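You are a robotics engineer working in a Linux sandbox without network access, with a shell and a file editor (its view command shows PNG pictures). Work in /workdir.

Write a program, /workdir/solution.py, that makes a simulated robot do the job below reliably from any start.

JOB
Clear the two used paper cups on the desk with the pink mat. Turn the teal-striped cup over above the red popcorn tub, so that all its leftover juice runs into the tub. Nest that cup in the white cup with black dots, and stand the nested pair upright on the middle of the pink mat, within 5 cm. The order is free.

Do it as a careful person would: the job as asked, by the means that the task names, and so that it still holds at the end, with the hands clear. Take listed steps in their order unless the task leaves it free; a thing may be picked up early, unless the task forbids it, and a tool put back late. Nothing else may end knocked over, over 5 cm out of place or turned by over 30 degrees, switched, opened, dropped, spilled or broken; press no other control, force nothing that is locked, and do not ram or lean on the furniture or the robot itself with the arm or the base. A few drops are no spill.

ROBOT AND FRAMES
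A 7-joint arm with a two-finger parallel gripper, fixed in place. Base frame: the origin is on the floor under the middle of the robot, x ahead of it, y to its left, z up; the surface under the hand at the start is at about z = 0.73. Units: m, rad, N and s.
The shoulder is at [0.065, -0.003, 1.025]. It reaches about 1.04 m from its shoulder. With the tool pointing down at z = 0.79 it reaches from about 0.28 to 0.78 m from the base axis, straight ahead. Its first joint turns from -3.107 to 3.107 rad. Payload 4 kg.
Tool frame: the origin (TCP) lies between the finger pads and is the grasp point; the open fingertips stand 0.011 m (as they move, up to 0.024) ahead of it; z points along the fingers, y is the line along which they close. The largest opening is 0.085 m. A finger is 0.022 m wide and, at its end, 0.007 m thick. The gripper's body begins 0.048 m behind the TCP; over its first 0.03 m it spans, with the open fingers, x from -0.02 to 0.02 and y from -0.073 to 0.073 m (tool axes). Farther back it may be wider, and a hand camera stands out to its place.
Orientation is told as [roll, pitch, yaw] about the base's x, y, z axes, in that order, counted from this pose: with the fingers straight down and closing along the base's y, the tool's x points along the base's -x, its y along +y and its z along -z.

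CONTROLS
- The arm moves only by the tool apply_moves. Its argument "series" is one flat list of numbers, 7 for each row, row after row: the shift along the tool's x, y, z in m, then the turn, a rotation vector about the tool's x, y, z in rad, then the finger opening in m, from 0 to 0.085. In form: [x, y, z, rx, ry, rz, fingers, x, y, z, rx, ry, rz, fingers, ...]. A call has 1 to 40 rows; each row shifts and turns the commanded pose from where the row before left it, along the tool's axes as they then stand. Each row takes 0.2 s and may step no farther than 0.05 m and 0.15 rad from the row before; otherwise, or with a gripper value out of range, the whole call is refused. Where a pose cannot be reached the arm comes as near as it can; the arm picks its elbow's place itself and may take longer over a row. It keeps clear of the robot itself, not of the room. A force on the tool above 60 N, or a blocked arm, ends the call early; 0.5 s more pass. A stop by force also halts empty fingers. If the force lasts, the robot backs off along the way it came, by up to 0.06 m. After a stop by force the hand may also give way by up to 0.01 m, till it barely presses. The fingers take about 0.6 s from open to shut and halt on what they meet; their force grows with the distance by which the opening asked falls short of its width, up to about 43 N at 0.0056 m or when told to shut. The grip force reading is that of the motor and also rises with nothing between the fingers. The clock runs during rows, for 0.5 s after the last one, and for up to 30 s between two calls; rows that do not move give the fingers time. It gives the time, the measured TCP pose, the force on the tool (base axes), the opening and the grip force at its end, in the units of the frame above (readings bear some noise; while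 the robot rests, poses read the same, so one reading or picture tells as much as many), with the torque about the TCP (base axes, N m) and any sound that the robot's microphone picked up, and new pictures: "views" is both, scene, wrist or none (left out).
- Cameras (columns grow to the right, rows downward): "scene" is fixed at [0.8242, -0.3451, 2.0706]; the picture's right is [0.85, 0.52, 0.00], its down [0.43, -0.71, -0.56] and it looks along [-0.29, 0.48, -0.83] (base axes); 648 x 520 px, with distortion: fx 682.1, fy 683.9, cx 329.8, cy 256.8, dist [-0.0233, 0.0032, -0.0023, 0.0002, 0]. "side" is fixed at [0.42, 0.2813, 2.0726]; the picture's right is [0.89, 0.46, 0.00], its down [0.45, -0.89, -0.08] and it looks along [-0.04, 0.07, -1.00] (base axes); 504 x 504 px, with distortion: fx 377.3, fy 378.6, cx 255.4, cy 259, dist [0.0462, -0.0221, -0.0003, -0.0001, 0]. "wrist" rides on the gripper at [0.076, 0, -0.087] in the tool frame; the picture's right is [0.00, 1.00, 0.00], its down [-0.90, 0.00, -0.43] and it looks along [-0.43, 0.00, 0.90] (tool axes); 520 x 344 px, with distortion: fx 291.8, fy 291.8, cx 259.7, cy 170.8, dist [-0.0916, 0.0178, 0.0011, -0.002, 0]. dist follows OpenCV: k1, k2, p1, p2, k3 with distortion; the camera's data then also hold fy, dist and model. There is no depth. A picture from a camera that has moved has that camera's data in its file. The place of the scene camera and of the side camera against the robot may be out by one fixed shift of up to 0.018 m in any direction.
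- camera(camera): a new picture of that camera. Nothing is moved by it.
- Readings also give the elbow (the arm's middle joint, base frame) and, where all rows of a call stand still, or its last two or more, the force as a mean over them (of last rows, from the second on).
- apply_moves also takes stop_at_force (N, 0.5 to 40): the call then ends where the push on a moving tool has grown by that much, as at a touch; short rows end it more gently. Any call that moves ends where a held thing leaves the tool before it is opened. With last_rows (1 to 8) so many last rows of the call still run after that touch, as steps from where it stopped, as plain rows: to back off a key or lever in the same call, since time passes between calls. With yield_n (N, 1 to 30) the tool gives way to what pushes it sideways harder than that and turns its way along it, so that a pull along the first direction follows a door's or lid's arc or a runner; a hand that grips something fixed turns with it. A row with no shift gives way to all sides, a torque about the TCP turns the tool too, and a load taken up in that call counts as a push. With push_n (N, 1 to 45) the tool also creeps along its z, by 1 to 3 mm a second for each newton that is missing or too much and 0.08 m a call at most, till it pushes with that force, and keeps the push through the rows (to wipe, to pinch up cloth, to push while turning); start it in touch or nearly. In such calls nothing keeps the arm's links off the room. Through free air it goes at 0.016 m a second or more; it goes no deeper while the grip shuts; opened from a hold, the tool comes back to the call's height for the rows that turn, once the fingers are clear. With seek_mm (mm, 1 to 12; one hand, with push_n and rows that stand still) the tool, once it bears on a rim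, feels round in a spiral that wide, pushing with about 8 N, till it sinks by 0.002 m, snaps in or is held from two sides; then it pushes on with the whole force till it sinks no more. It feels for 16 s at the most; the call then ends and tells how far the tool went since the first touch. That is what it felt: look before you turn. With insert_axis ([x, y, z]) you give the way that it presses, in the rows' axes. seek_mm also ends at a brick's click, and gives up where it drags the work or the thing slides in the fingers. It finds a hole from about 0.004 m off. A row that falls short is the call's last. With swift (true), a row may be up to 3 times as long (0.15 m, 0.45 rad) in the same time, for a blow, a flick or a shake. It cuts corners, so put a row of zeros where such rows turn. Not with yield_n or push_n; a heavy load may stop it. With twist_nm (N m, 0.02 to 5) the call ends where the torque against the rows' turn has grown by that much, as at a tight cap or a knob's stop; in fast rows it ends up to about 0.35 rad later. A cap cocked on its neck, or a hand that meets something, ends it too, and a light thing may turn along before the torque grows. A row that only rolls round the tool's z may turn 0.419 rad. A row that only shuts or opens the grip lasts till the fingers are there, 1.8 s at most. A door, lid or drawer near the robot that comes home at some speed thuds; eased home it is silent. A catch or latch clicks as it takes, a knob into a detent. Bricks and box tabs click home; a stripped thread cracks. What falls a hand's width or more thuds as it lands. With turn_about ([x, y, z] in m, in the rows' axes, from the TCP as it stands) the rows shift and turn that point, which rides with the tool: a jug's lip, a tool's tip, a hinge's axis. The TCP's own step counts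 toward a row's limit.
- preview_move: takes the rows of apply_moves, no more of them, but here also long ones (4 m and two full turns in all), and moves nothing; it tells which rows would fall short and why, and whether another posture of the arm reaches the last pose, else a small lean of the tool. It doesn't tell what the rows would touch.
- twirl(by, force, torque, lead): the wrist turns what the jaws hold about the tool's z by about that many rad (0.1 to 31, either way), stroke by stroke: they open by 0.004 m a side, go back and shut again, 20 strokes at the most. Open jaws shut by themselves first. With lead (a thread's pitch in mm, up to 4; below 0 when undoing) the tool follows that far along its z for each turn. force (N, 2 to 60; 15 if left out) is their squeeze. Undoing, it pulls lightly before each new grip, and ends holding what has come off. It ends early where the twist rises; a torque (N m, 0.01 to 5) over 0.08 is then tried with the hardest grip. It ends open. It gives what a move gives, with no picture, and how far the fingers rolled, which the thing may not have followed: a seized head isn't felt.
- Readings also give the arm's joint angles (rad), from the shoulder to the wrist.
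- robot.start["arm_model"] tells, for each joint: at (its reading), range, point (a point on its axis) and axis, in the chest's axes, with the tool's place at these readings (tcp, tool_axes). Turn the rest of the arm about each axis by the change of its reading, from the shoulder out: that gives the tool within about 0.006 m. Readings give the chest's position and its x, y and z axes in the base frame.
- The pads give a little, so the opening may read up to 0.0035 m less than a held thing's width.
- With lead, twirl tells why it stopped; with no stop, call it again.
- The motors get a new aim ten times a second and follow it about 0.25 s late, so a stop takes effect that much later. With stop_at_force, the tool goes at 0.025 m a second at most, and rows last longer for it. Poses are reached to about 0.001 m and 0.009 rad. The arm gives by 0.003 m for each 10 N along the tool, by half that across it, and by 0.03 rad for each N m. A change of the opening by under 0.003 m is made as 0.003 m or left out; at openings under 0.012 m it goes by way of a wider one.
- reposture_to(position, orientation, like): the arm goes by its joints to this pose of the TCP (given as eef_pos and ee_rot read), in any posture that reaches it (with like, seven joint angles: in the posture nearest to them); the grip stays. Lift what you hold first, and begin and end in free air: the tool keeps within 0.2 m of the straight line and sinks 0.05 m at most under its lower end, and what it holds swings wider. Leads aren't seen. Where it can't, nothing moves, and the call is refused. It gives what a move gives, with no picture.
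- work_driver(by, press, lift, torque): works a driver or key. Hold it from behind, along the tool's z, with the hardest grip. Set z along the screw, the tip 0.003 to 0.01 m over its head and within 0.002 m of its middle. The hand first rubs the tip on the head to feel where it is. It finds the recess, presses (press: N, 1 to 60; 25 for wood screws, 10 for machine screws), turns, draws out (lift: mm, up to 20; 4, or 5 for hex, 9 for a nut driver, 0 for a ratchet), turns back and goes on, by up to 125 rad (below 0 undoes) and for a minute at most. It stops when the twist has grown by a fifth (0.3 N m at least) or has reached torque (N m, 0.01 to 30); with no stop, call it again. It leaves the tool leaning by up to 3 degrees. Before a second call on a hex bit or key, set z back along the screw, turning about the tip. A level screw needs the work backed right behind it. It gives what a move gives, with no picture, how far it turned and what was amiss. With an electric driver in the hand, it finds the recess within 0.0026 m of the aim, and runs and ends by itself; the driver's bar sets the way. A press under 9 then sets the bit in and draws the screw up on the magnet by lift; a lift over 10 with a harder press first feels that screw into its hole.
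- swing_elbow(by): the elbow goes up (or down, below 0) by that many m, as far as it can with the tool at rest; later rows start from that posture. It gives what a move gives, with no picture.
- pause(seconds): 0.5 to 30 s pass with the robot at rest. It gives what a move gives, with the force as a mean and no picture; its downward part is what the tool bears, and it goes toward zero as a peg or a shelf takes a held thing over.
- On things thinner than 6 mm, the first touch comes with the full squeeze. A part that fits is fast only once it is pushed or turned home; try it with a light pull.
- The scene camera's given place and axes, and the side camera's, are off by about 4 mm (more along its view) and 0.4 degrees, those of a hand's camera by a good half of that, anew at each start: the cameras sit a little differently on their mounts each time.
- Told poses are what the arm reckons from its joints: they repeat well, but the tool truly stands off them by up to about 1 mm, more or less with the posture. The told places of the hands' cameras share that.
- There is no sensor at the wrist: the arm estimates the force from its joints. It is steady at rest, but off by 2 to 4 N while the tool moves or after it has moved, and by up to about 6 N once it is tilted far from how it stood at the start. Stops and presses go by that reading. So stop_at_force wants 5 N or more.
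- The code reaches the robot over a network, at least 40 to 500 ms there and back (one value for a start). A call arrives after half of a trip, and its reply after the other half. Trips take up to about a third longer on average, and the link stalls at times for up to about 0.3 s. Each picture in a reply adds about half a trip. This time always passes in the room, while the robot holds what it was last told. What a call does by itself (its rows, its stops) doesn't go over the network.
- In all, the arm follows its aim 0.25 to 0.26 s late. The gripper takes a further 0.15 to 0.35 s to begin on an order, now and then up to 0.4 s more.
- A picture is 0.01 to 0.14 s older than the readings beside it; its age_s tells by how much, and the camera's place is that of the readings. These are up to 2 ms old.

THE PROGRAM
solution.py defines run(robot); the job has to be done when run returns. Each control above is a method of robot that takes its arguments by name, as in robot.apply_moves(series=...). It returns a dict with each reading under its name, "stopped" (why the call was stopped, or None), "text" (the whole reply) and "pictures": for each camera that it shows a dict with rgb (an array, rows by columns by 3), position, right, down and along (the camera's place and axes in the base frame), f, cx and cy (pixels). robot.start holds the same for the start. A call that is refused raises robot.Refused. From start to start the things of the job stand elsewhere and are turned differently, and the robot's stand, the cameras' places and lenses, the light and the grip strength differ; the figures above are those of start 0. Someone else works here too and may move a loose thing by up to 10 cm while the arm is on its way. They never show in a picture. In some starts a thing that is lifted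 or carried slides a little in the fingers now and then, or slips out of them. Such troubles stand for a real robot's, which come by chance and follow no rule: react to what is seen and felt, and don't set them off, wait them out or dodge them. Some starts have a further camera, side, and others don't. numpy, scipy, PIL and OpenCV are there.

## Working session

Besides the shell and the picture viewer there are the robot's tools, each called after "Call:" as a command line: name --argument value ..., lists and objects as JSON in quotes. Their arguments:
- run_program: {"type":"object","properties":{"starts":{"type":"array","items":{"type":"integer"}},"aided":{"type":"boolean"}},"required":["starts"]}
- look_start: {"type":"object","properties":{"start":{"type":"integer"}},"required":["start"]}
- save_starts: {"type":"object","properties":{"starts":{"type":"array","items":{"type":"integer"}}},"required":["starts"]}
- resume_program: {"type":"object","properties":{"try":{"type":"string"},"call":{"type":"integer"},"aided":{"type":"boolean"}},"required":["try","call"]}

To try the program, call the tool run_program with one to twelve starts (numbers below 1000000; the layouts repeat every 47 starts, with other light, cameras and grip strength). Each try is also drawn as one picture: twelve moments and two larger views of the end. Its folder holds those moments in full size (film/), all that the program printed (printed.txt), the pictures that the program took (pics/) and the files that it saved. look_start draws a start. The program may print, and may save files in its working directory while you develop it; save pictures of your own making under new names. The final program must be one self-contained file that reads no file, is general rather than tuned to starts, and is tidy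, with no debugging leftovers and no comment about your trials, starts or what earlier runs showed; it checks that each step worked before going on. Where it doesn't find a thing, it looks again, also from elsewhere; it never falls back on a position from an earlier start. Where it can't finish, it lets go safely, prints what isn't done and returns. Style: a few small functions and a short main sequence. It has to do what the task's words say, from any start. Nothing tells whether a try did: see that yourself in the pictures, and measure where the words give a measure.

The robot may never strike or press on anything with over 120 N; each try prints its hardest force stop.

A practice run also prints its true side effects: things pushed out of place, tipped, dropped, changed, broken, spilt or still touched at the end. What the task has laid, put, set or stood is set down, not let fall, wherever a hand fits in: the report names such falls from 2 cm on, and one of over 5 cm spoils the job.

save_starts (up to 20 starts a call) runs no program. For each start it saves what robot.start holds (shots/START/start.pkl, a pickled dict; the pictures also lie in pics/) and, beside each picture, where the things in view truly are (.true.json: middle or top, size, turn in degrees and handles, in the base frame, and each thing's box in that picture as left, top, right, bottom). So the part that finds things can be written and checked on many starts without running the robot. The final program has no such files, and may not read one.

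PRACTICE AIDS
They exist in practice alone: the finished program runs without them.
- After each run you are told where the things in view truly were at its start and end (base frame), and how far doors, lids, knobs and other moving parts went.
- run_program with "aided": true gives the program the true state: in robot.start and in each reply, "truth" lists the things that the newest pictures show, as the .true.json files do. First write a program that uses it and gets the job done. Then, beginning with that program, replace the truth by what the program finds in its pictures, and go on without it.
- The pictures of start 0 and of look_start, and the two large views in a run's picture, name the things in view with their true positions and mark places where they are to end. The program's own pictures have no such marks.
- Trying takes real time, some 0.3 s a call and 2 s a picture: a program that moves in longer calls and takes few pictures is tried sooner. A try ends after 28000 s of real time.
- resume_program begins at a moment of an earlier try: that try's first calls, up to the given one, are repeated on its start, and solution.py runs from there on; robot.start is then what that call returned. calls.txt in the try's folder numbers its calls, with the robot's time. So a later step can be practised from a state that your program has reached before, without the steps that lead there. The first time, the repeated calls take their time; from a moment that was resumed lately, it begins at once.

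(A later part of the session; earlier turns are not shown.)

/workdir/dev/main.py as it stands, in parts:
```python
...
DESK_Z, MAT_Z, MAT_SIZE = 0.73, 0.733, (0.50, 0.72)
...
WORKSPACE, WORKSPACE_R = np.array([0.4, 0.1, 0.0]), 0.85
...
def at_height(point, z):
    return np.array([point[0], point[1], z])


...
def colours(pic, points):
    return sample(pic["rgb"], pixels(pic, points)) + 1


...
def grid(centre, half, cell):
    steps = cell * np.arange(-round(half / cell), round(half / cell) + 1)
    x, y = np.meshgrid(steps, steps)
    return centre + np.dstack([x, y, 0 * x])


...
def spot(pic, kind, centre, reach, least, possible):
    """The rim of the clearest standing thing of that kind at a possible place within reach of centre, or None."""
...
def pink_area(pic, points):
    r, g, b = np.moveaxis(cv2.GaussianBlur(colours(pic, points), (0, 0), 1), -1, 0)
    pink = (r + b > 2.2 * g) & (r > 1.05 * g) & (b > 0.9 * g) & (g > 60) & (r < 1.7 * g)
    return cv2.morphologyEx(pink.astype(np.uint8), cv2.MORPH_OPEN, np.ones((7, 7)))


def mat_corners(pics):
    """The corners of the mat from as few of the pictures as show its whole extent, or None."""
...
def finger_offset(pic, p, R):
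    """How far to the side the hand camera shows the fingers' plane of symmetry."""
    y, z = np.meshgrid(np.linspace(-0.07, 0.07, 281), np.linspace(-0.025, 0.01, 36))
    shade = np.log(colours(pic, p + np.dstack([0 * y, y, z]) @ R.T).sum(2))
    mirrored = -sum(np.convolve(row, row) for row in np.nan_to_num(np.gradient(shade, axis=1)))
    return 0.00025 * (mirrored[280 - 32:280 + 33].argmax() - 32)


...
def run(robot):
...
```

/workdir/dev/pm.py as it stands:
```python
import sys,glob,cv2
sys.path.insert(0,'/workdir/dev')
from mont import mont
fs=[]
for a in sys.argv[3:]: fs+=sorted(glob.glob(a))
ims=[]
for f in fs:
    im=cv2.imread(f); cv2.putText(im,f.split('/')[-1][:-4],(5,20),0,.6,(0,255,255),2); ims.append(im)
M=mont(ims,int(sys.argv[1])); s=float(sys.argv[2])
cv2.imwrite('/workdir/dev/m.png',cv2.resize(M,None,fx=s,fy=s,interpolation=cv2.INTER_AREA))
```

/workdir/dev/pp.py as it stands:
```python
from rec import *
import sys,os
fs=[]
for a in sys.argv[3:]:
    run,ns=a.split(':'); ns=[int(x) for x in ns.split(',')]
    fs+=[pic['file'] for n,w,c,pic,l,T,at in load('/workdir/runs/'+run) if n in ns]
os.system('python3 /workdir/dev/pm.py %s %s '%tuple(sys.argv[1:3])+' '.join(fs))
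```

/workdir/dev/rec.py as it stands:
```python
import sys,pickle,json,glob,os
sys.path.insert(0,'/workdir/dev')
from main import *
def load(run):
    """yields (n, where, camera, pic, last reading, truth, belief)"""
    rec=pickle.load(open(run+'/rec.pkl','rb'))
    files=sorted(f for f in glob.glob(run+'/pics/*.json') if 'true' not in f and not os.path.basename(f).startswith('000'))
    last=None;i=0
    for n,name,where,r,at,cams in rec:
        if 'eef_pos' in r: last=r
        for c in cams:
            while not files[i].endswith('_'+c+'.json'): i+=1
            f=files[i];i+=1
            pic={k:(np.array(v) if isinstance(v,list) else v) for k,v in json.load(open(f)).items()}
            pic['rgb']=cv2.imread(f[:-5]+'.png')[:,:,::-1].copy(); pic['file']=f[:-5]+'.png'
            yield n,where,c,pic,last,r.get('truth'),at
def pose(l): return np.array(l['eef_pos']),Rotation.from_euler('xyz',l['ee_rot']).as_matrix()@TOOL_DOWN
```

Call:
run_program --starts '[2,4,6,7,11,12,14,15,16,17,18,19]' --aided true

```text
start 2: the program ran to its end; ended at 137 s after 69 calls; force stops 0; side effects: none; picture: runs/024_start2/film.png
truly, at the start (base frame, m): treat cup middle [0.474, 0.069, 0.765], turned 65.0 degrees; popcorn tub middle [0.723, 0.203, 0.785], turned 91.0 degrees; treat cup middle [0.477, 0.353, 0.765], turned 27.0 degrees; pink desk mat middle [0.145, 0.654, 0.731], turned 47.0 degrees
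truly, at the end (base frame, m): treat cup middle [0.137, 0.66, 0.795], turned 86.0 degrees; popcorn tub middle [0.723, 0.203, 0.785], turned 91.0 degrees; treat cup middle [0.137, 0.66, 0.768], turned -6.0 degrees; pink desk mat middle [0.145, 0.654, 0.731], turned 47.0 degrees
near [3. 0.] 0.7
near [0. 0.] 0.85
bite 7.2
posture [ 0.  0.  0. -0. -0. -0.  0.]
tub 42 0 161
bite 7.2
Done.

start 4: the program ran to its end; ended at 141 s after 68 calls; force stops 0; side effects: none; picture: runs/024_start4/film.png
truly, at the start (base frame, m): treat cup middle [0.331, 0.148, 0.765], turned 12.0 degrees; popcorn tub middle [0.605, -0.03, 0.785], turned 41.0 degrees; treat cup middle [0.538, 0.32, 0.765], turned -140.0 degrees; pink desk mat middle [0.18, 0.619, 0.731], turned 47.0 degrees
truly, at the end (base frame, m): treat cup middle [0.17, 0.648, 0.794], turned 20.0 degrees; popcorn tub middle [0.605, -0.03, 0.785], turned 41.0 degrees; treat cup middle [0.17, 0.648, 0.768], turned -179.0 degrees; pink desk mat middle [0.18, 0.619, 0.731], turned 47.0 degrees
near [0. 0.] 0.82
near [0. 0.] 0.8
bite 6.7
posture [ 0. -0.  0.  0. -0. -0.  0.]
tub 59 0 182
bite 6.7
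Done.

start 6: the program ran to its end; ended at 171 s after 71 calls; force stops 0; side effects: none; picture: runs/024_start6/film.png
truly, at the start (base frame, m): treat cup middle [0.422, 0.125, 0.765], turned -96.0 degrees; popcorn tub middle [0.539, -0.004, 0.785], turned 103.0 degrees; treat cup middle [0.603, 0.281, 0.765], turned -171.0 degrees; pink desk mat middle [0.145, 0.654, 0.731], turned 47.0 degrees
truly, at the end (base frame, m): treat cup middle [0.138, 0.661, 0.794], turned 44.0 degrees; popcorn tub middle [0.539, -0.004, 0.785], turned 103.0 degrees; treat cup middle [0.139, 0.662, 0.768], turned 172.0 degrees; pink desk mat middle [0.145, 0.654, 0.731], turned 47.0 degrees
near [0. 0.] 0.81
near [0. 0.] 0.79
bite 7.2
posture [ 0.1 -0.   0.1  0.  -0.1  0.1  0. ]
tub 66 0 194
bite 7.2
Done.

start 7: the program ran to its end; ended at 130 s after 66 calls; force stops 0; side effects: none; picture: runs/024_start7/film.png
truly, at the start (base frame, m): treat cup middle [0.501, 0.327, 0.765], turned -94.0 degrees; popcorn tub middle [0.536, 0.102, 0.785], turned -88.0 degrees; treat cup middle [0.762, 0.319, 0.765], turned 18.0 degrees; pink desk mat middle [0.216, 0.654, 0.731], turned 47.0 degrees
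truly, at the end (base frame, m): treat cup middle [0.218, 0.655, 0.795], turned -137.0 degrees; popcorn tub middle [0.536, 0.102, 0.785], turned -88.0 degrees; treat cup middle [0.218, 0.656, 0.768], turned 69.0 degrees; pink desk mat middle [0.216, 0.654, 0.731], turned 47.0 degrees
near [0. 0.] 0.76
near [0. 0.] 0.7
bite 7.2
posture [ 0.  0.  0.  0. -0. -0.  0.]
tub 57 0 184
bite 7.2
Done.

start 11: the program ran to its end; ended at 174 s after 72 calls; force stops 0; side effects: none; picture: runs/024_start11/film.png
truly, at the start (base frame, m): treat cup middle [0.501, 0.26, 0.765], turned -177.0 degrees; popcorn tub middle [0.582, 0.081, 0.785], turned 94.0 degrees; treat cup middle [0.626, 0.349, 0.765], turned -142.0 degrees; pink desk mat middle [0.18, 0.619, 0.731], turned 47.0 degrees
truly, at the end (base frame, m): treat cup middle [0.181, 0.617, 0.795], turned -28.0 degrees; popcorn tub middle [0.582, 0.081, 0.785], turned 94.0 degrees; treat cup middle [0.181, 0.617, 0.768], turned -165.0 degrees; pink desk mat middle [0.18, 0.619, 0.731], turned 47.0 degrees; plate pack middle [0.566, 0.778, 0.74], turned 45.0 degrees
near [0. 0.] 0.81
near [0. 3.] 0.75
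bite 6.7
posture [ 0.  -0.   0.1  0.  -0.   0.   0. ]
tub 61 0 188
bite 6.7
Done.

start 12: the program ran to its end; ended at 207 s after 105 calls; force stops 0; side effects: none; picture: runs/024_start12/film.png
truly, at the start (base frame, m): treat cup middle [0.409, 0.18, 0.765], turned 171.0 degrees; popcorn tub middle [0.598, 0.126, 0.785], turned 20.0 degrees; treat cup middle [0.668, 0.367, 0.765], turned 45.0 degrees; pink desk mat middle [0.216, 0.583, 0.731], turned 47.0 degrees
truly, at the end (base frame, m): treat cup middle [0.214, 0.586, 0.795], turned -106.0 degrees; popcorn tub middle [0.598, 0.126, 0.785], turned 20.0 degrees; treat cup middle [0.214, 0.586, 0.768], turned 87.0 degrees; pink desk mat middle [0.216, 0.583, 0.731], turned 47.0 degrees; plate pack middle [0.601, 0.742, 0.74], turned 45.0 degrees
near [0. 0.] 0.84
near [0. 0.] 0.81
bite 6.7
posture [ 0.  -0.   0.1  0.  -0.1  0.   0. ]
tub 54 0 152
bite 5.5
nest_teal: the cup met something on its way down
near [0. 0.] 0.64
bite 7.3
Done.

start 14: the program ran to its end; ended at 211 s after 104 calls; force stops 0; side effects: none; picture: runs/024_start14/film.png
truly, at the start (base frame, m): treat cup middle [0.414, 0.16, 0.765], turned 85.0 degrees; popcorn tub middle [0.656, 0.067, 0.785], turned -49.0 degrees; treat cup middle [0.728, 0.561, 0.765], turned 108.0 degrees; pink desk mat middle [0.216, 0.583, 0.731], turned 47.0 degrees
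truly, at the end (base frame, m): treat cup middle [0.21, 0.587, 0.794], turned 4.0 degrees; popcorn tub middle [0.656, 0.067, 0.785], turned -49.0 degrees; treat cup middle [0.21, 0.588, 0.768], turned 106.0 degrees; pink desk mat middle [0.216, 0.583, 0.731], turned 47.0 degrees; plate pack middle [0.601, 0.742, 0.74], turned 45.0 degrees
truly, parts that move: grey office chair seat turns from 0 (shut) to 360 (open) degrees: 0 at the start, 0 to 0 on the way, 0 at the end
near [0. 3.] 0.85
near [0. 3.] 0.8
bite 6.8
posture [ 0. -0.  0.  0. -0. -0.  0.]
tub 67 0 219
bite 5.3
nest_teal: the cup met something on its way down
near [0. 3.] 0.72
bite 6.8
Done.

start 15: the program ran to its end; ended at 119 s after 66 calls; force stops 0; side effects: none; picture: runs/024_start15/film.png
truly, at the start (base frame, m): treat cup middle [0.504, 0.019, 0.765], turned -74.0 degrees; popcorn tub middle [0.687, 0.041, 0.785], turned 42.0 degrees; treat cup middle [0.724, 0.474, 0.765], turned 24.0 degrees; pink desk mat middle [0.216, 0.583, 0.731], turned 47.0 degrees
truly, at the end (base frame, m): treat cup middle [0.222, 0.581, 0.794], turned -40.0 degrees; popcorn tub middle [0.687, 0.041, 0.785], turned 42.0 degrees; treat cup middle [0.222, 0.581, 0.768], turned 65.0 degrees; pink desk mat middle [0.216, 0.583, 0.731], turned 47.0 degrees; plate pack middle [0.601, 0.742, 0.74], turned 45.0 degrees
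near [0. 0.] 0.7
near [0. 0.] 0.8
bite 7.6
posture [-0.  0. -0. -0.  0. -0. -0.]
tub 53 0 196
bite 7.2
Done.

start 16: the program ran to its end; ended at 212 s after 122 calls; force stops 0; side effects: none; picture: runs/024_start16/film.png
truly, at the start (base frame, m): treat cup middle [0.561, 0.088, 0.765], turned -177.0 degrees; popcorn tub middle [0.648, 0.423, 0.785], turned -28.0 degrees; treat cup middle [0.473, 0.265, 0.765], turned 43.0 degrees; pink desk mat middle [0.216, 0.654, 0.731], turned 47.0 degrees
truly, at the end (base frame, m): treat cup middle [0.204, 0.661, 0.794], turned 95.0 degrees; popcorn tub middle [0.648, 0.423, 0.785], turned -28.0 degrees; treat cup middle [0.204, 0.661, 0.768], turned 13.0 degrees; pink desk mat middle [0.216, 0.654, 0.731], turned 47.0 degrees
near [0. 0.] 0.77
centre_dotted: the cup slipped out of the fingers
near [3. 0.] 0.77
centre_dotted: the cup slipped out of the fingers
near [0. 0.] 0.83
bite 4.0
posture [-0. -0. -0.  0.  0.  0.  0.]
tub 50 0 169
bite 3.6
nest_teal: the cup has slid too far down in the fingers
near [0. 0.] 0.62
bite 6.5
Done.

start 17: the program ran to its end; ended at 176 s after 92 calls; force stops 0; side effects: none; picture: runs/024_start17/film.png
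truly, at the start (base frame, m): treat cup middle [0.457, 0.252, 0.765], turned -140.0 degrees; popcorn tub middle [0.637, 0.223, 0.785], turned -115.0 degrees; treat cup middle [0.746, 0.38, 0.765], turned -138.0 degrees; pink desk mat middle [0.216, 0.654, 0.731], turned 47.0 degrees
truly, at the end (base frame, m): treat cup middle [0.205, 0.66, 0.795], turned -28.0 degrees; popcorn tub middle [0.637, 0.223, 0.785], turned -115.0 degrees; treat cup middle [0.205, 0.66, 0.768], turned -91.0 degrees; pink desk mat middle [0.216, 0.654, 0.731], turned 47.0 degrees
truly, parts that move: grey office chair seat turns from 0 (shut) to 360 (open) degrees: 0 at the start, 0 to 0 on the way, 0 at the end
near [3. 0.] 0.8
centre_dotted: the cup slipped out of the fingers
near [0. 3.] 0.71
near [3. 3.] 0.74
bite 7.2
posture [ 0. -0.  0.  0. -0.  0.  0.]
tub 50 0 129
bite 6.0
Done.

start 18: the program ran to its end; ended at 159 s after 71 calls; force stops 0; side effects: none; picture: runs/024_start18/film.png
truly, at the start (base frame, m): treat cup middle [0.397, 0.161, 0.765], turned 53.0 degrees; popcorn tub middle [0.507, 0.083, 0.785], turned 148.0 degrees; treat cup middle [0.602, 0.384, 0.765], turned -170.0 degrees; pink desk mat middle [0.216, 0.654, 0.731], turned 47.0 degrees
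truly, at the end (base frame, m): treat cup middle [0.216, 0.652, 0.795], turned 173.0 degrees; popcorn tub middle [0.507, 0.083, 0.785], turned 148.0 degrees; treat cup middle [0.216, 0.652, 0.768], turned -126.0 degrees; pink desk mat middle [0.216, 0.654, 0.731], turned 47.0 degrees
near [0. 0.] 0.74
near [0. 0.] 0.74
bite 6.8
posture [ 0.1 -0.   0.1  0.  -0.1  0.1  0. ]
tub 56 0 179
bite 6.8
Done.

start 19: the program ran to its end; ended at 178 s after 79 calls; force stops 0; side effects: none; picture: runs/024_start19/film.png
truly, at the start (base frame, m): treat cup middle [0.46, -0.142, 0.765], turned -117.0 degrees; popcorn tub middle [0.438, -0.431, 0.785], turned 34.0 degrees; treat cup middle [0.66, -0.316, 0.765], turned 44.0 degrees; pink desk mat middle [0.515, 0.31, 0.731], turned 2.0 degrees
truly, at the end (base frame, m): treat cup middle [0.515, 0.322, 0.795], turned -97.0 degrees; popcorn tub middle [0.438, -0.431, 0.785], turned 34.0 degrees; treat cup middle [0.515, 0.322, 0.768], turned 18.0 degrees; pink desk mat middle [0.515, 0.31, 0.731], turned 2.0 degrees; plate pack middle [0.9, 0.15, 0.74], turned 0.0 degrees
near [ 3. -9.] 0.13
centre_dotted: the dotted cup has moved
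near [0. 0.] 0.82
near [0. 0.] 0.8
bite 7.2
posture [ 0.1 -0.   0.1 -0.  -0.1 -0.   0. ]
tub 51 0 157
bite 7.2
Done.
```

```bash
cd /workdir; for s in 12 14; do echo == $s; grep -n "" runs/024_start$s/trace.txt | sed 's/ |q.*//' | cut -d: -f2- | sed -n '50,84p' | cut -c1-230; done; echo == 4;  sed 's/ |q.*//' runs/024_start4/trace.txt | cut -c1-230 | sed -n '1,70p'
```

```text
== 12
50 empty_teal/pour/follow/send 21 t116.6 [0.546, 0.121, 0.996] w6.7 f35.9 Fz-0 H[2, 1, 0]/152
51 empty_teal/pour/follow/send 24 t122.1 [0.649, 0.193, 0.936] w6.5 f35.8 Fz-2 H[4, 0, 0]/6
52 empty_teal/pour/follow/send/call wrist H[4, 0, -1]/6
53 empty_teal/picture wrist H[4, 0, -1]/6
54 nest_teal/nest/approach/carry/follow/send 32 t129.9 [0.236, 0.44, 0.85] w5.5 f34.5 Fz1 H[11, -1, 1]/13
55 nest_teal/nest/approach/carry/follow/send/call wrist H[11, -1, 0]/13
56 nest_teal/nest/approach/look/picture wrist H[11, -1, 0]/13
57 nest_teal/nest/approach/look/picture scene H[11, -1, 0]/13
58 nest_teal/nest/follow/send 5 t133.4 [0.184, 0.558, 0.898] w5.5 f34.9 Fz0 H[11, -2, 0]/13
59 nest_teal/nest/lower/send 16 t135.6 [0.183, 0.559, 0.878] w5.5 f34.8 Fz3 H[11, -1, 0]/14 STOP stopped in row 8: the force on the tool changed by as much a
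60 nest_teal/nest/lower/send/check_grip/fingers 4 t137.1 [0.184, 0.559, 0.877] w5.5 f34.3 Fz3 H[11, -2, 0]/14
61 nest_teal/nest/lower/send/check_grip/fingers 1 t138.0 [0.184, 0.559, 0.877] w5.5 f35.3 Fz3 H[11, -2, 0]/14
62 make_safe/set_down/carry/follow/send 15 t142.0 [0.335, 0.475, 0.851] w5.5 f34.8 Fz-2 H[11, -2, 0]/13
63 make_safe/set_down/lower/send 11 t145.2 [0.333, 0.477, 0.814] w5.5 f35.2 Fz-1 H[10, -3, 1]/13 STOP stopped in row 11: the force on the tool changed by as much 
64 make_safe/set_down/lower/send/check_grip/fingers 4 t146.7 [0.334, 0.476, 0.814] w5.5 f35.0 Fz2 H[10, -3, 1]/13
65 make_safe/set_down/lower/send/check_grip/fingers 1 t147.6 [0.334, 0.476, 0.814] w5.5 f34.6 Fz2 H[10, -3, 1]/13
66 make_safe/set_down/let_go/fingers 4 t149.5 [0.334, 0.476, 0.813] w36.0 f0.0 Fz0 T:t[0.379, 0.484, 0.769]/1 p[0.598, 0.126, 0.785]/0 t[0.214, 0.582, 0.768]/0
67 make_safe/set_down/let_go/fingers 1 t150.3 [0.334, 0.476, 0.813] w36.0 f0.0 Fz0
68 make_safe/set_down/let_go/follow/send 3 t151.6 [0.334, 0.476, 0.854] w36.0 f0.1 Fz-2 T:t[0.38, 0.485, 0.768]/0 p[0.598, 0.126, 0.785]/0 t[0.214, 0.582, 0.768]/0
69 make_safe/rise/follow/send 3 t152.9 [0.334, 0.476, 0.96] w36.0 f0.1 Fz-1
70 nest_teal/approach/travel/swing 0 t159.2 [0.323, 0.542, 0.96] w36.0 f0.1 Fz1
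71 nest_teal/approach/travel/swing 0 t163.7 [0.363, 0.517, 0.959] w36.0 f0.1 Fz2
72 nest_teal/approach/travel/follow/send 1 t164.7 [0.362, 0.517, 0.961] w36.0 f0.2 Fz1
73 nest_teal/approach/look/picture wrist
74 nest_teal/approach/look/picture scene
75 nest_teal/approach/travel/swing 0 t168.5 [0.504, 0.375, 0.96] w36.0 f0.1 Fz3
76 nest_teal/approach/travel/follow/send 1 t169.3 [0.503, 0.375, 0.96] w36.0 f0.1 Fz2
77 nest_teal/approach/look/picture wrist
78 nest_teal/approach/look/picture scene
79 nest_teal/pick/grasp/follow/send 5 t172.7 [0.45, 0.457, 0.849] w36.0 f0.0 Fz2
80 nest_teal/pick/grasp/picture wrist
81 nest_teal/pick/grasp/follow/send 5 t174.9 [0.41, 0.5, 0.808] w36.0 f0.1 Fz1
82 nest_teal/pick/grasp/fingers 4 t177.0 [0.41, 0.5, 0.808] w7.3 f37.0 Fz1 T:t[0.379, 0.483, 0.769]/2 p[0.598, 0.126, 0.785]/0 t[0.214, 0.582, 0.768]/0
83 nest_teal/pick/grasp/fingers 1 t178.0 [0.41, 0.5, 0.808] w7.3 f36.8 Fz1
84 nest_teal/pick/follow/send 2 t179.2 [0.41, 0.5, 0.823] w7.3 f36.9 Fz1 H[1, -1, 2]/2
== 14
50 empty_teal/pour/picture wrist H[5, 0, -1]/34
51 empty_teal/pour/follow/send 30 t111.5 [0.639, 0.063, 0.93] w6.8 f38.3 Fz2 H[4, -1, -1]/106
52 empty_teal/pour/follow/send 21 t116.5 [0.604, 0.054, 0.995] w6.8 f37.8 Fz2 H[5, -1, -1]/150
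53 empty_teal/pour/follow/send 24 t122.2 [0.721, 0.005, 0.936] w6.5 f37.1 Fz0 H[7, 0, -1]/8
54 empty_teal/pour/follow/send/call wrist H[7, 0, -1]/8
55 empty_teal/picture wrist H[7, 0, -1]/8
56 nest_teal/nest/approach/carry/follow/send 26 t129.1 [0.272, 0.462, 0.849] w5.3 f36.2 Fz-1 H[9, 2, -3]/10
57 nest_teal/nest/approach/carry/follow/send/call wrist H[9, 3, -3]/10
58 nest_teal/nest/approach/look/picture wrist H[9, 3, -3]/10
59 nest_teal/nest/approach/look/picture scene H[9, 2, -3]/10
60 nest_teal/nest/follow/send 5 t133.9 [0.245, 0.583, 0.897] w5.3 f36.1 Fz-2 H[10, 1, -4]/10
61 nest_teal/nest/lower/send 16 t136.5 [0.246, 0.584, 0.875] w5.3 f36.2 Fz-1 H[11, 2, -3]/11 STOP stopped in row 9: the force on the tool changed by as much a
62 nest_teal/nest/lower/send/check_grip/fingers 4 t138.0 [0.246, 0.583, 0.875] w5.3 f36.1 Fz0 H[10, 2, -3]/11
63 nest_teal/nest/lower/send/check_grip/fingers 1 t139.0 [0.246, 0.583, 0.875] w5.3 f36.2 Fz0 H[10, 2, -3]/11
64 make_safe/set_down/carry/follow/send 17 t144.1 [0.396, 0.437, 0.851] w5.3 f35.8 Fz0 H[10, 1, -3]/10
65 make_safe/set_down/lower/send 11 t147.2 [0.397, 0.437, 0.816] w5.3 f35.8 Fz-0 H[9, 2, -3]/9 STOP stopped in row 11: the force on the tool changed by as much 
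66 make_safe/set_down/lower/send/check_grip/fingers 4 t148.8 [0.397, 0.437, 0.816] w5.3 f35.8 Fz-0 H[9, 2, -3]/9
67 make_safe/set_down/lower/send/check_grip/fingers 1 t149.8 [0.397, 0.437, 0.816] w5.3 f36.2 Fz-0 H[9, 2, -3]/9
68 make_safe/set_down/let_go/fingers 4 t151.8 [0.397, 0.437, 0.816] w36.0 f0.1 Fz-2 T:t[0.386, 0.478, 0.768]/0 p[0.656, 0.067, 0.785]/0 t[0.205, 0.589, 0.768]/0
69 make_safe/set_down/let_go/fingers 1 t152.8 [0.397, 0.437, 0.816] w36.0 f0.1 Fz-2
70 make_safe/set_down/let_go/follow/send 3 t154.1 [0.397, 0.437, 0.856] w36.0 f0.0 Fz-1
71 make_safe/rise/follow/send 3 t155.5 [0.397, 0.436, 0.96] w36.0 f0.1 Fz0
72 nest_teal/approach/travel/swing 0 t160.7 [0.355, 0.569, 0.96] w36.0 f0.1 Fz1
73 nest_teal/approach/travel/swing 0 t164.4 [0.358, 0.52, 0.96] w36.0 f0.1 Fz-1
74 nest_teal/approach/travel/follow/send 1 t165.4 [0.358, 0.521, 0.959] w36.0 f0.0 Fz-2
75 nest_teal/approach/look/picture wrist
76 nest_teal/approach/look/picture scene
77 nest_teal/approach/travel/swing 0 t170.0 [0.497, 0.361, 0.96] w36.0 f0.0 Fz0
78 nest_teal/approach/travel/follow/send 1 t170.9 [0.497, 0.361, 0.96] w36.0 f0.0 Fz-1
79 nest_teal/approach/look/picture wrist
80 nest_teal/approach/look/picture scene
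81 nest_teal/pick/grasp/follow/send 5 t175.1 [0.459, 0.442, 0.849] w36.0 f0.0 Fz1
82 nest_teal/pick/grasp/picture wrist
83 nest_teal/pick/grasp/follow/send 5 t177.5 [0.422, 0.491, 0.808] w36.0 f0.2 Fz-0
84 nest_teal/pick/grasp/fingers 4 t179.5 [0.423, 0.491, 0.809] w7.1 f38.7 Fz0 T:t[0.388, 0.478, 0.769]/3 p[0.656, 0.067, 0.785]/0 t[0.205, 0.589, 0.768]/0
== 4
1 get_ready/survey/mat_corners/views/picture scene T:t[0.331, 0.148, 0.765]/0 p[0.605, -0.03, 0.785]/0 t[0.538, 0.32, 0.765]/0
2 get_ready/survey/search/views/picture scene
3 get_ready/survey/search/views/picture scene
4 get_ready/survey/search/views/picture scene
5 get_ready/take_posture/swing 0 t18.6 [0.589, 0.378, 1.1] w85.3 f0.0 Fz-3
6 centre_dotted/approach/travel/swing 0 t26.0 [0.618, 0.419, 1.057] w85.3 f0.1 Fz-1
7 centre_dotted/approach/travel/swing 0 t30.1 [0.613, 0.202, 0.96] w85.3 f0.1 Fz-2
8 centre_dotted/approach/travel/follow/send 1 t30.9 [0.613, 0.202, 0.961] w85.3 f0.0 Fz-3
9 centre_dotted/approach/look/picture wrist
10 centre_dotted/approach/look/picture scene
11 centre_dotted/pick/grasp/follow/send 5 t33.8 [0.594, 0.265, 0.846] w36.5 f0.0 Fz-3
12 centre_dotted/pick/grasp/picture wrist
13 centre_dotted/pick/grasp/follow/send 5 t35.8 [0.575, 0.321, 0.805] w36.5 f0.0 Fz-2
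14 centre_dotted/pick/grasp/fingers 4 t37.6 [0.575, 0.321, 0.806] w7.2 f20.8 Fz-1 T:t[0.331, 0.148, 0.765]/0 p[0.605, -0.03, 0.785]/0 t[0.539, 0.319, 0.766]/1
15 centre_dotted/pick/grasp/fingers 1 t38.4 [0.575, 0.321, 0.806] w7.2 f20.5 Fz-1
16 centre_dotted/pick/follow/send 2 t39.3 [0.575, 0.321, 0.821] w7.2 f20.7 Fz-2 H[1, -1, 0]/1
17 centre_dotted/pick/follow/send/call wrist H[1, -1, 0]/1
18 centre_dotted/set_down/carry/follow/send 20 t44.3 [0.197, 0.628, 0.85] w7.2 f20.6 Fz-4 H[1, -2, -1]/2
19 centre_dotted/set_down/lower/send 10 t46.8 [0.198, 0.628, 0.81] w7.2 f20.7 Fz-1 H[1, -1, 0]/1
20 centre_dotted/set_down/let_go/fingers 4 t48.6 [0.197, 0.628, 0.81] w36.0 f0.0 Fz-3 T:t[0.331, 0.148, 0.765]/0 p[0.605, -0.03, 0.785]/0 t[0.167, 0.648, 0.768]/0
21 centre_dotted/set_down/let_go/fingers 1 t49.4 [0.197, 0.628, 0.81] w36.0 f0.1 Fz-3
22 centre_dotted/set_down/let_go/follow/send 3 t50.5 [0.198, 0.628, 0.849] w36.0 f0.1 Fz-2
23 centre_dotted/approach/travel/rise/follow/send 3 t51.9 [0.198, 0.628, 0.96] w36.0 f0.1 Fz-3
24 centre_dotted/approach/travel/swing 0 t53.9 [0.129, 0.489, 0.96] w36.0 f0.1 Fz-4
25 centre_dotted/approach/travel/follow/send 1 t54.6 [0.13, 0.489, 0.96] w36.0 f0.1 Fz-4
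26 centre_dotted/approach/look/picture wrist
27 centre_dotted/approach/look/picture scene
28 empty_teal/approach/travel/swing 0 t60.8 [0.429, 0.449, 0.96] w36.0 f0.1 Fz-4
29 empty_teal/approach/travel/swing 0 t64.7 [0.584, -0.181, 0.959] w36.0 f0.1 Fz-2
30 empty_teal/approach/travel/follow/send 1 t65.5 [0.584, -0.18, 0.96] w36.0 f0.2 Fz-3
31 empty_teal/approach/look/picture wrist
32 empty_teal/approach/look/picture scene
33 empty_teal/approach/travel/swing 0 t72.0 [0.367, -0.013, 0.96] w36.0 f0.2 Fz-2
34 empty_teal/approach/travel/follow/send 1 t72.7 [0.367, -0.012, 0.96] w36.0 f0.0 Fz-2
35 empty_teal/approach/look/picture wrist
36 empty_teal/approach/look/picture scene
37 empty_teal/pick/grasp/follow/send 5 t79.0 [0.366, 0.078, 0.846] w36.0 f0.0 Fz-2
38 empty_teal/pick/grasp/picture wrist
39 empty_teal/pick/grasp/follow/send 5 t81.0 [0.367, 0.139, 0.806] w36.0 f0.0 Fz-3
40 empty_teal/pick/grasp/fingers 4 t83.0 [0.367, 0.139, 0.806] w6.7 f21.0 Fz-3 T:t[0.332, 0.148, 0.766]/2 p[0.605, -0.03, 0.785]/0 t[0.167, 0.648, 0.768]/0
41 empty_teal/pick/grasp/fingers 1 t83.7 [0.367, 0.139, 0.806] w6.7 f20.7 Fz-3
42 empty_teal/pick/follow/send 2 t84.7 [0.368, 0.138, 0.821] w6.7 f20.1 Fz-5 H[1, -1, 0]/1
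43 empty_teal/pick/follow/send/call wrist H[1, -1, 0]/1
44 empty_teal/pour/carry/follow/send 19 t89.4 [0.663, -0.097, 0.938] w6.7 f21.1 Fz-3 H[1, -1, -1]/0
45 empty_teal/pour/follow/send 9 t91.8 [0.669, -0.058, 0.958] w6.7 f20.4 Fz-4 H[1, -1, -1]/34
46 empty_teal/pour/picture wrist H[1, -1, -1]/34
47 empty_teal/pour/follow/send 31 t98.6 [0.588, -0.031, 0.928] w6.7 f20.5 Fz-4 H[1, -2, -1]/108
48 empty_teal/pour/follow/send 21 t103.4 [0.553, -0.035, 0.996] w6.7 f20.0 Fz-3 H[1, -2, -1]/154
49 empty_teal/pour/follow/send 24 t108.8 [0.663, -0.096, 0.936] w6.7 f20.4 Fz-2 H[1, -2, 0]/1
50 empty_teal/picture wrist H[1, -2, 0]/1
51 nest_teal/nest/approach/carry/follow/send 28 t115.3 [0.217, 0.513, 0.851] w6.7 f20.4 Fz-2 H[1, -1, 0]/1
52 nest_teal/nest/approach/look/picture wrist H[1, -1, 0]/1
53 nest_teal/nest/approach/look/picture scene H[1, -2, 0]/1
54 nest_teal/nest/follow/send 5 t118.2 [0.206, 0.64, 0.897] w6.7 f20.2 Fz-3 H[1, -1, 0]/1
55 nest_teal/nest/lower/send 16 t122.0 [0.205, 0.642, 0.836] w6.7 f19.6 Fz-0 H[1, -1, -1]/1
56 nest_teal/nest/let_go/fingers 4 t124.2 [0.205, 0.642, 0.836] w36.0 f0.0 Fz-4 T:t[0.17, 0.648, 0.794]/0 p[0.605, -0.03, 0.785]/0 t[0.17, 0.648, 0.768]/0
57 nest_teal/nest/let_go/fingers 1 t124.9 [0.205, 0.642, 0.836] w36.0 f0.1 Fz-4
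58 nest_teal/nest/let_go/follow/send 3 t126.1 [0.206, 0.641, 0.873] w36.0 f0.0 Fz-4
59 nest_teal/approach/travel/rise/follow/send 2 t128.2 [0.205, 0.641, 0.96] w36.0 f0.1 Fz-3
60 nest_teal/approach/travel/swing 0 t130.9 [0.266, 0.515, 0.96] w36.0 f0.1 Fz-2
61 nest_teal/approach/travel/follow/send 1 t131.7 [0.266, 0.515, 0.96] w36.0 f0.1 Fz-2
62 nest_teal/approach/look/picture wrist
63 nest_teal/approach/look/picture scene
64 centre_pair/approach/travel/swing 0 t137.2 [0.168, 0.525, 0.96] w36.0 f0.1 Fz-3
65 centre_pair/approach/travel/swing 0 t140.3 [0.156, 0.485, 0.96] w36.0 f0.0 Fz-3
66 centre_pair/approach/travel/follow/send 1 t141.1 [0.156, 0.484, 0.959] w36.0 f0.0 Fz-3
67 centre_pair/approach/look/picture wrist
68 centre_pair/approach/look/picture scene
```

```bash
cd /workdir/dev; grep -n "call wrist" ../runs/024_start12/trace.txt ../runs/024_start14/trace.txt | cut -c1-140; python3 pp.py 3 1 024_start12:47,53,56 024_start14:55,58 024_start4:52; cp m.png m1.png; python3 - <<'E'
from rec import *
out=[]
for n,w,c,pic,l,T,at in load('/workdir/runs/024_start4'):
    if c=='scene':
        co=mat_corners([pic]); 
        print(n,w,None if co is None else (np.round(co.mean(0),3), np.round(np.linalg.norm(np.diff(co[:3],axis=0),axis=1),3)), {k:None if v is None else np.round(v,3).tolist() for k,v in at.items()})
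        if n in (1,10,68):
            pts=grid(at_height(WORKSPACE,MAT_Z),1.2,.004); im=np.nan_to_num(colours(pic,pts)).clip(0,255).astype(np.uint8)[:,:,::-1].copy()
            m=pink_area(pic,pts); im[cv2.Canny(m*255,10,10)>0]=(0,255,0)
            if co is not None: cv2.polylines(im,[np.int32((co-WORKSPACE[:2])/.004+300)],True,(0,0,255),1)
            out.append(cv2.resize(im[290:590,100:400][::-1],None,fx=1.7,fy=1.7))
cv2.imwrite('m2.png',np.hstack(out))
E
```

```text
../runs/024_start12/trace.txt:16:16 centre_dotted/pick/follow/send/call wrist H[-1, 0, 1]/2
../runs/024_start12/trace.txt:45:45 empty_teal/pick/follow/send/call wrist H[0, 1, 1]/1
../runs/024_start12/trace.txt:52:52 empty_teal/pour/follow/send/call wrist H[4, 0, -1]/6
../runs/024_start12/trace.txt:55:55 nest_teal/nest/approach/carry/follow/send/call wrist H[11, -1, 0]/13
../runs/024_start12/trace.txt:85:85 nest_teal/pick/follow/send/call wrist H[1, -1, 2]/2
../runs/024_start12/trace.txt:91:91 nest_teal/nest/lower/send/call wrist H[4, 0, 1]/5
../runs/024_start14/trace.txt:17:17 centre_dotted/pick/follow/send/call wrist H[0, 1, 2]/2
../runs/024_start14/trace.txt:19:19 centre_dotted/set_down/carry/follow/send/call wrist H[4, 1, 0]/4
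../runs/024_start14/trace.txt:46:46 empty_teal/pick/follow/send/call wrist H[0, 0, 1]/2
../runs/024_start14/trace.txt:48:48 empty_teal/pour/carry/follow/send/call wrist H[5, 0, -1]/5
../runs/024_start14/trace.txt:54:54 empty_teal/pour/follow/send/call wrist H[7, 0, -1]/8
../runs/024_start14/trace.txt:57:57 nest_teal/nest/approach/carry/follow/send/call wrist H[9, 3, -3]/10
../runs/024_start14/trace.txt:87:87 nest_teal/pick/follow/send/call wrist H[2, -1, 0]/3
1 get_ready/survey/mat_corners/views/picture (array([0.165, 0.648], dtype=float32), array([0.738, 0.507], dtype=float32)) {'teal': None, 'dotted': None, 'tub': None}
2 get_ready/survey/search/views/picture (array([0.165, 0.648], dtype=float32), array([0.738, 0.508], dtype=float32)) {'teal': None, 'dotted': None, 'tub': None}
3 get_ready/survey/search/views/picture (array([0.164, 0.648], dtype=float32), array([0.738, 0.508], dtype=float32)) {'teal': None, 'dotted': None, 'tub': [0.599, -0.019, 0.84]}
4 get_ready/survey/search/views/picture (array([0.165, 0.648], dtype=float32), array([0.738, 0.508], dtype=float32)) {'teal': [0.317, 0.165, 0.8], 'dotted': None, 'tub': [0.599, -0.019, 0.84]}
10 centre_dotted/approach/look/picture (array([0.166, 0.647], dtype=float32), array([0.74 , 0.507], dtype=float32)) {'teal': [0.317, 0.165, 0.8], 'dotted': [0.53, 0.341, 0.8], 'tub': [0.599, -0.019, 0.84]}
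27 centre_dotted/approach/look/picture (array([0.165, 0.648], dtype=float32), array([0.738, 0.507], dtype=float32)) {'teal': [0.317, 0.165, 0.8], 'dotted': [0.166, 0.647, 0.803], 'tub': [0.599, -0.019, 0.84]}
32 empty_teal/approach/look/picture (array([0.165, 0.648], dtype=float32), array([0.738, 0.508], dtype=float32)) {'teal': [0.317, 0.165, 0.8], 'dotted': [0.168, 0.646, 0.803], 'tub': [0.599, -0.019, 0.84]}
36 empty_teal/approach/look/picture (array([0.165, 0.648], dtype=float32), array([0.738, 0.508], dtype=float32)) {'teal': [0.331, 0.145, 0.8], 'dotted': [0.168, 0.646, 0.803], 'tub': [0.605, -0.033, 0.84]}
53 nest_teal/nest/approach/look/picture (array([0.165, 0.648], dtype=float32), array([0.738, 0.507], dtype=float32)) {'teal': None, 'dotted': [0.168, 0.646, 0.803], 'tub': [0.605, -0.033, 0.84]}
63 nest_teal/approach/look/picture (array([0.165, 0.647], dtype=float32), array([0.737, 0.508], dtype=float32)) {'tub': [0.605, -0.033, 0.84], 'pair': [0.169, 0.645, 0.828]}
68 centre_pair/approach/look/picture (array([0.165, 0.648], dtype=float32), array([0.738, 0.508], dtype=float32)) {'tub': [0.605, -0.033, 0.84], 'pair': [0.171, 0.646, 0.828]}
```

View /workdir/dev/m1.png

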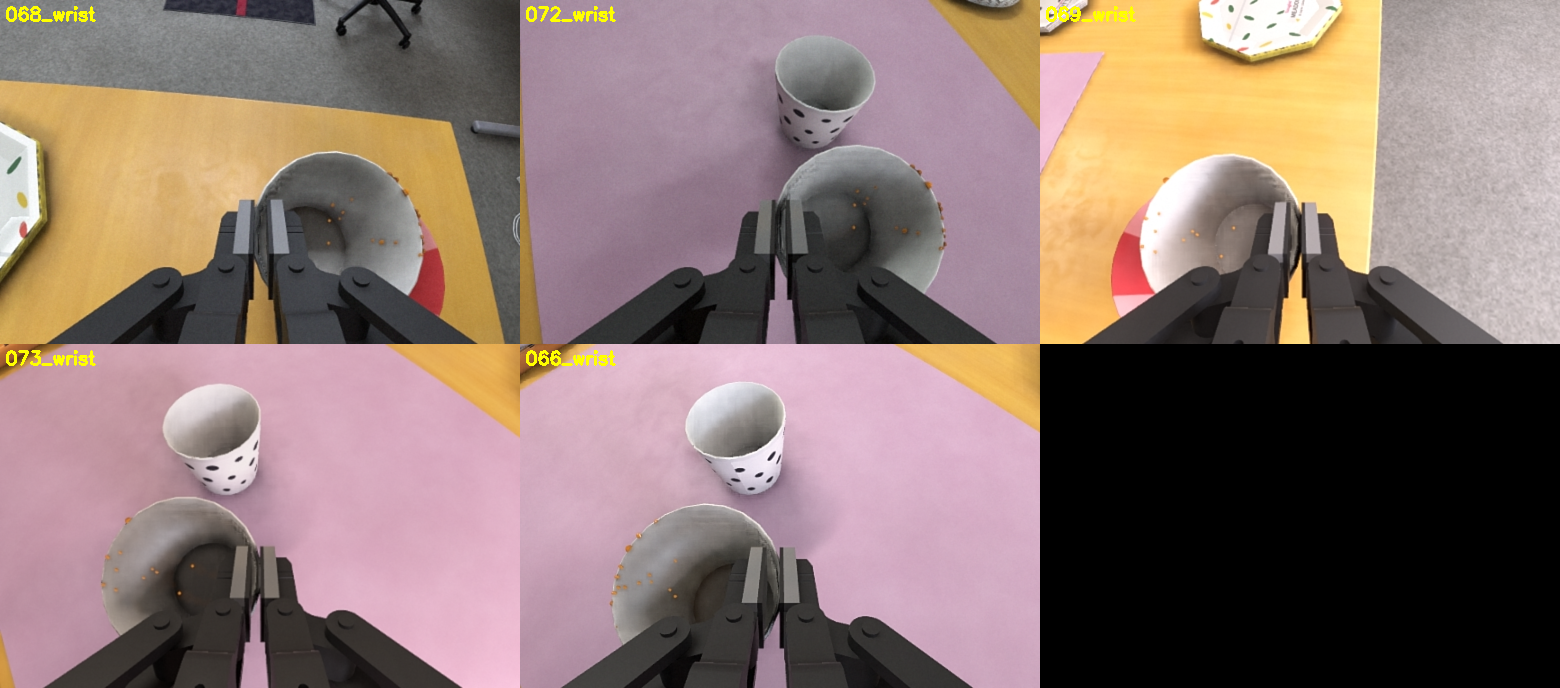

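View /workdir/dev/m2.png

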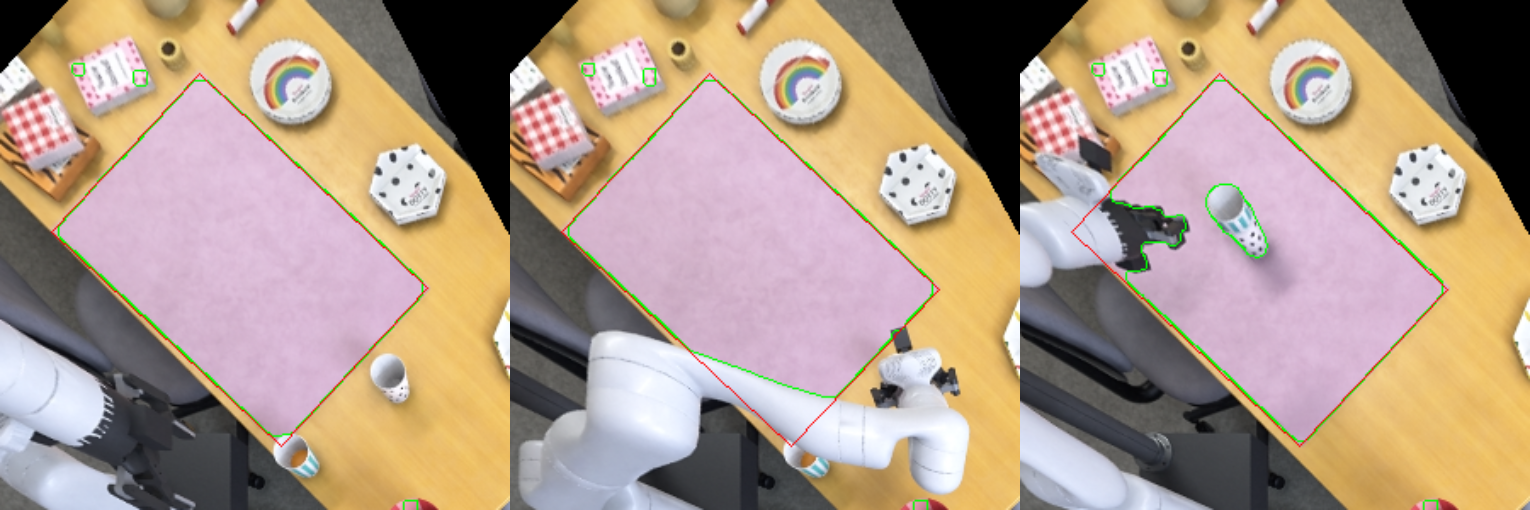

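```bash
cd /workdir/dev; cat > t19.py <<'E'
from rec import *
import sys
from multiprocessing import Pool
def one(run):
    out=run[8:]+':'; wr=None; offs=[]
    mat=None
    for n,w,c,pic,l,T,at in load(run):
        if T and mat is None:
            m=[t for t in T if 'mat' in t['name']]
            if m: mat=np.array(m[0]['centre'])
        if 'look' not in w: continue
        if c=='wrist':
            if all(v is not None for v in at.values()): offs.append(finger_offset(pic,*pose(l)))
            wr={**pic,'position':pic['position']-np.median(offs)*pic['right']}; continue
        co=mat_corners([pic])
        if co is not None: mid=co.mean(0)
        o=[]
        for k,rim in at.items():
            if rim is None: continue
            a=spot(wr,k,rim,.13,.55,lambda p:True)
            if a is None: continue
            b=spot(pic,k,rim,.13,.6,lambda p:True)
            o.append(k[:2]+('-' if b is None else '%.0f'%(1000*np.linalg.norm(mid+(a-b)[:2]-mat[:2]))))
        out+=' [%d %s]'%(n,' '.join(o))
    return out+' raw %.0f'%(1000*np.linalg.norm(mid-mat[:2]))
if __name__=='__main__':
    with Pool(2) as p: print('\n'.join(p.map(one,sys.argv[1:])))
E
OMP_NUM_THREADS=1 OPENBLAS_NUM_THREADS=1 timeout 550 python3 t19.py ../runs/024_start*
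```

```text
024_start11: [10 te3 do3] [28 do-] [32 te4 tu2] [40 te4] [57 do5] [68 pa-] [72 pa-] raw 11
024_start12: [9 do3] [27 do-] [31 te2 tu4] [38 te3] [57 do3] [74 do-] [78 te2 do-] [88 do6] [101 pa-] [105 pa-] raw 4
024_start14: [10 do10] [31 do6] [35 te5 tu11] [39 te7] [59 do7] [76 do5] [80 te2 do10] [90 do6] [100 pa6] [104 pa5] raw 5
024_start15: [9 do6] [27 do-] [31 te2 tu2] [35 te2 tu3] [52 do4] [62 pa-] [66 pa-] raw 12
024_start16: [10 do10 tu14] [29 do11] [51 do6] [55 tu13] [60 te15] [81 do3] [93 do5] [98 te7] [108 do4] [118 pa6] [122 pa6] raw 1
024_start17: [10 do10 tu-] [31 do11] [48 do1] [53 te7 tu11] [60 te6] [78 do1] [88 pa-] [92 pa-] raw 12
024_start18: [9 do-] [26 do-] [31 te7 tu-] [38 te17] [57 do-] [67 pa-] [71 ] raw 4
024_start19: [9 do16] [16 do15] [21 te10 do14] [39 do-] [44 te10 tu20] [48 te10] [65 do1] [75 pa5] [79 pa5] raw 12
024_start2: [10 do9] [27 do2] [31 tu18] [36 te11] [55 do2] [65 pa-] [69 pa4] raw 12
024_start4: [10 do-] [27 do9] [32 te8 tu18] [36 te9] [53 do-] [63 pa-] [68 pa-] raw 32
024_start6: [10 te13 do10] [27 do3] [33 te9 tu10] [40 te-] [57 do1] [67 pa3] [71 pa3] raw 10
024_start7: [9 do5] [26 do3] [31 tu6] [35 te3] [52 do5] [62 pa4] [66 pa5] raw 17
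```

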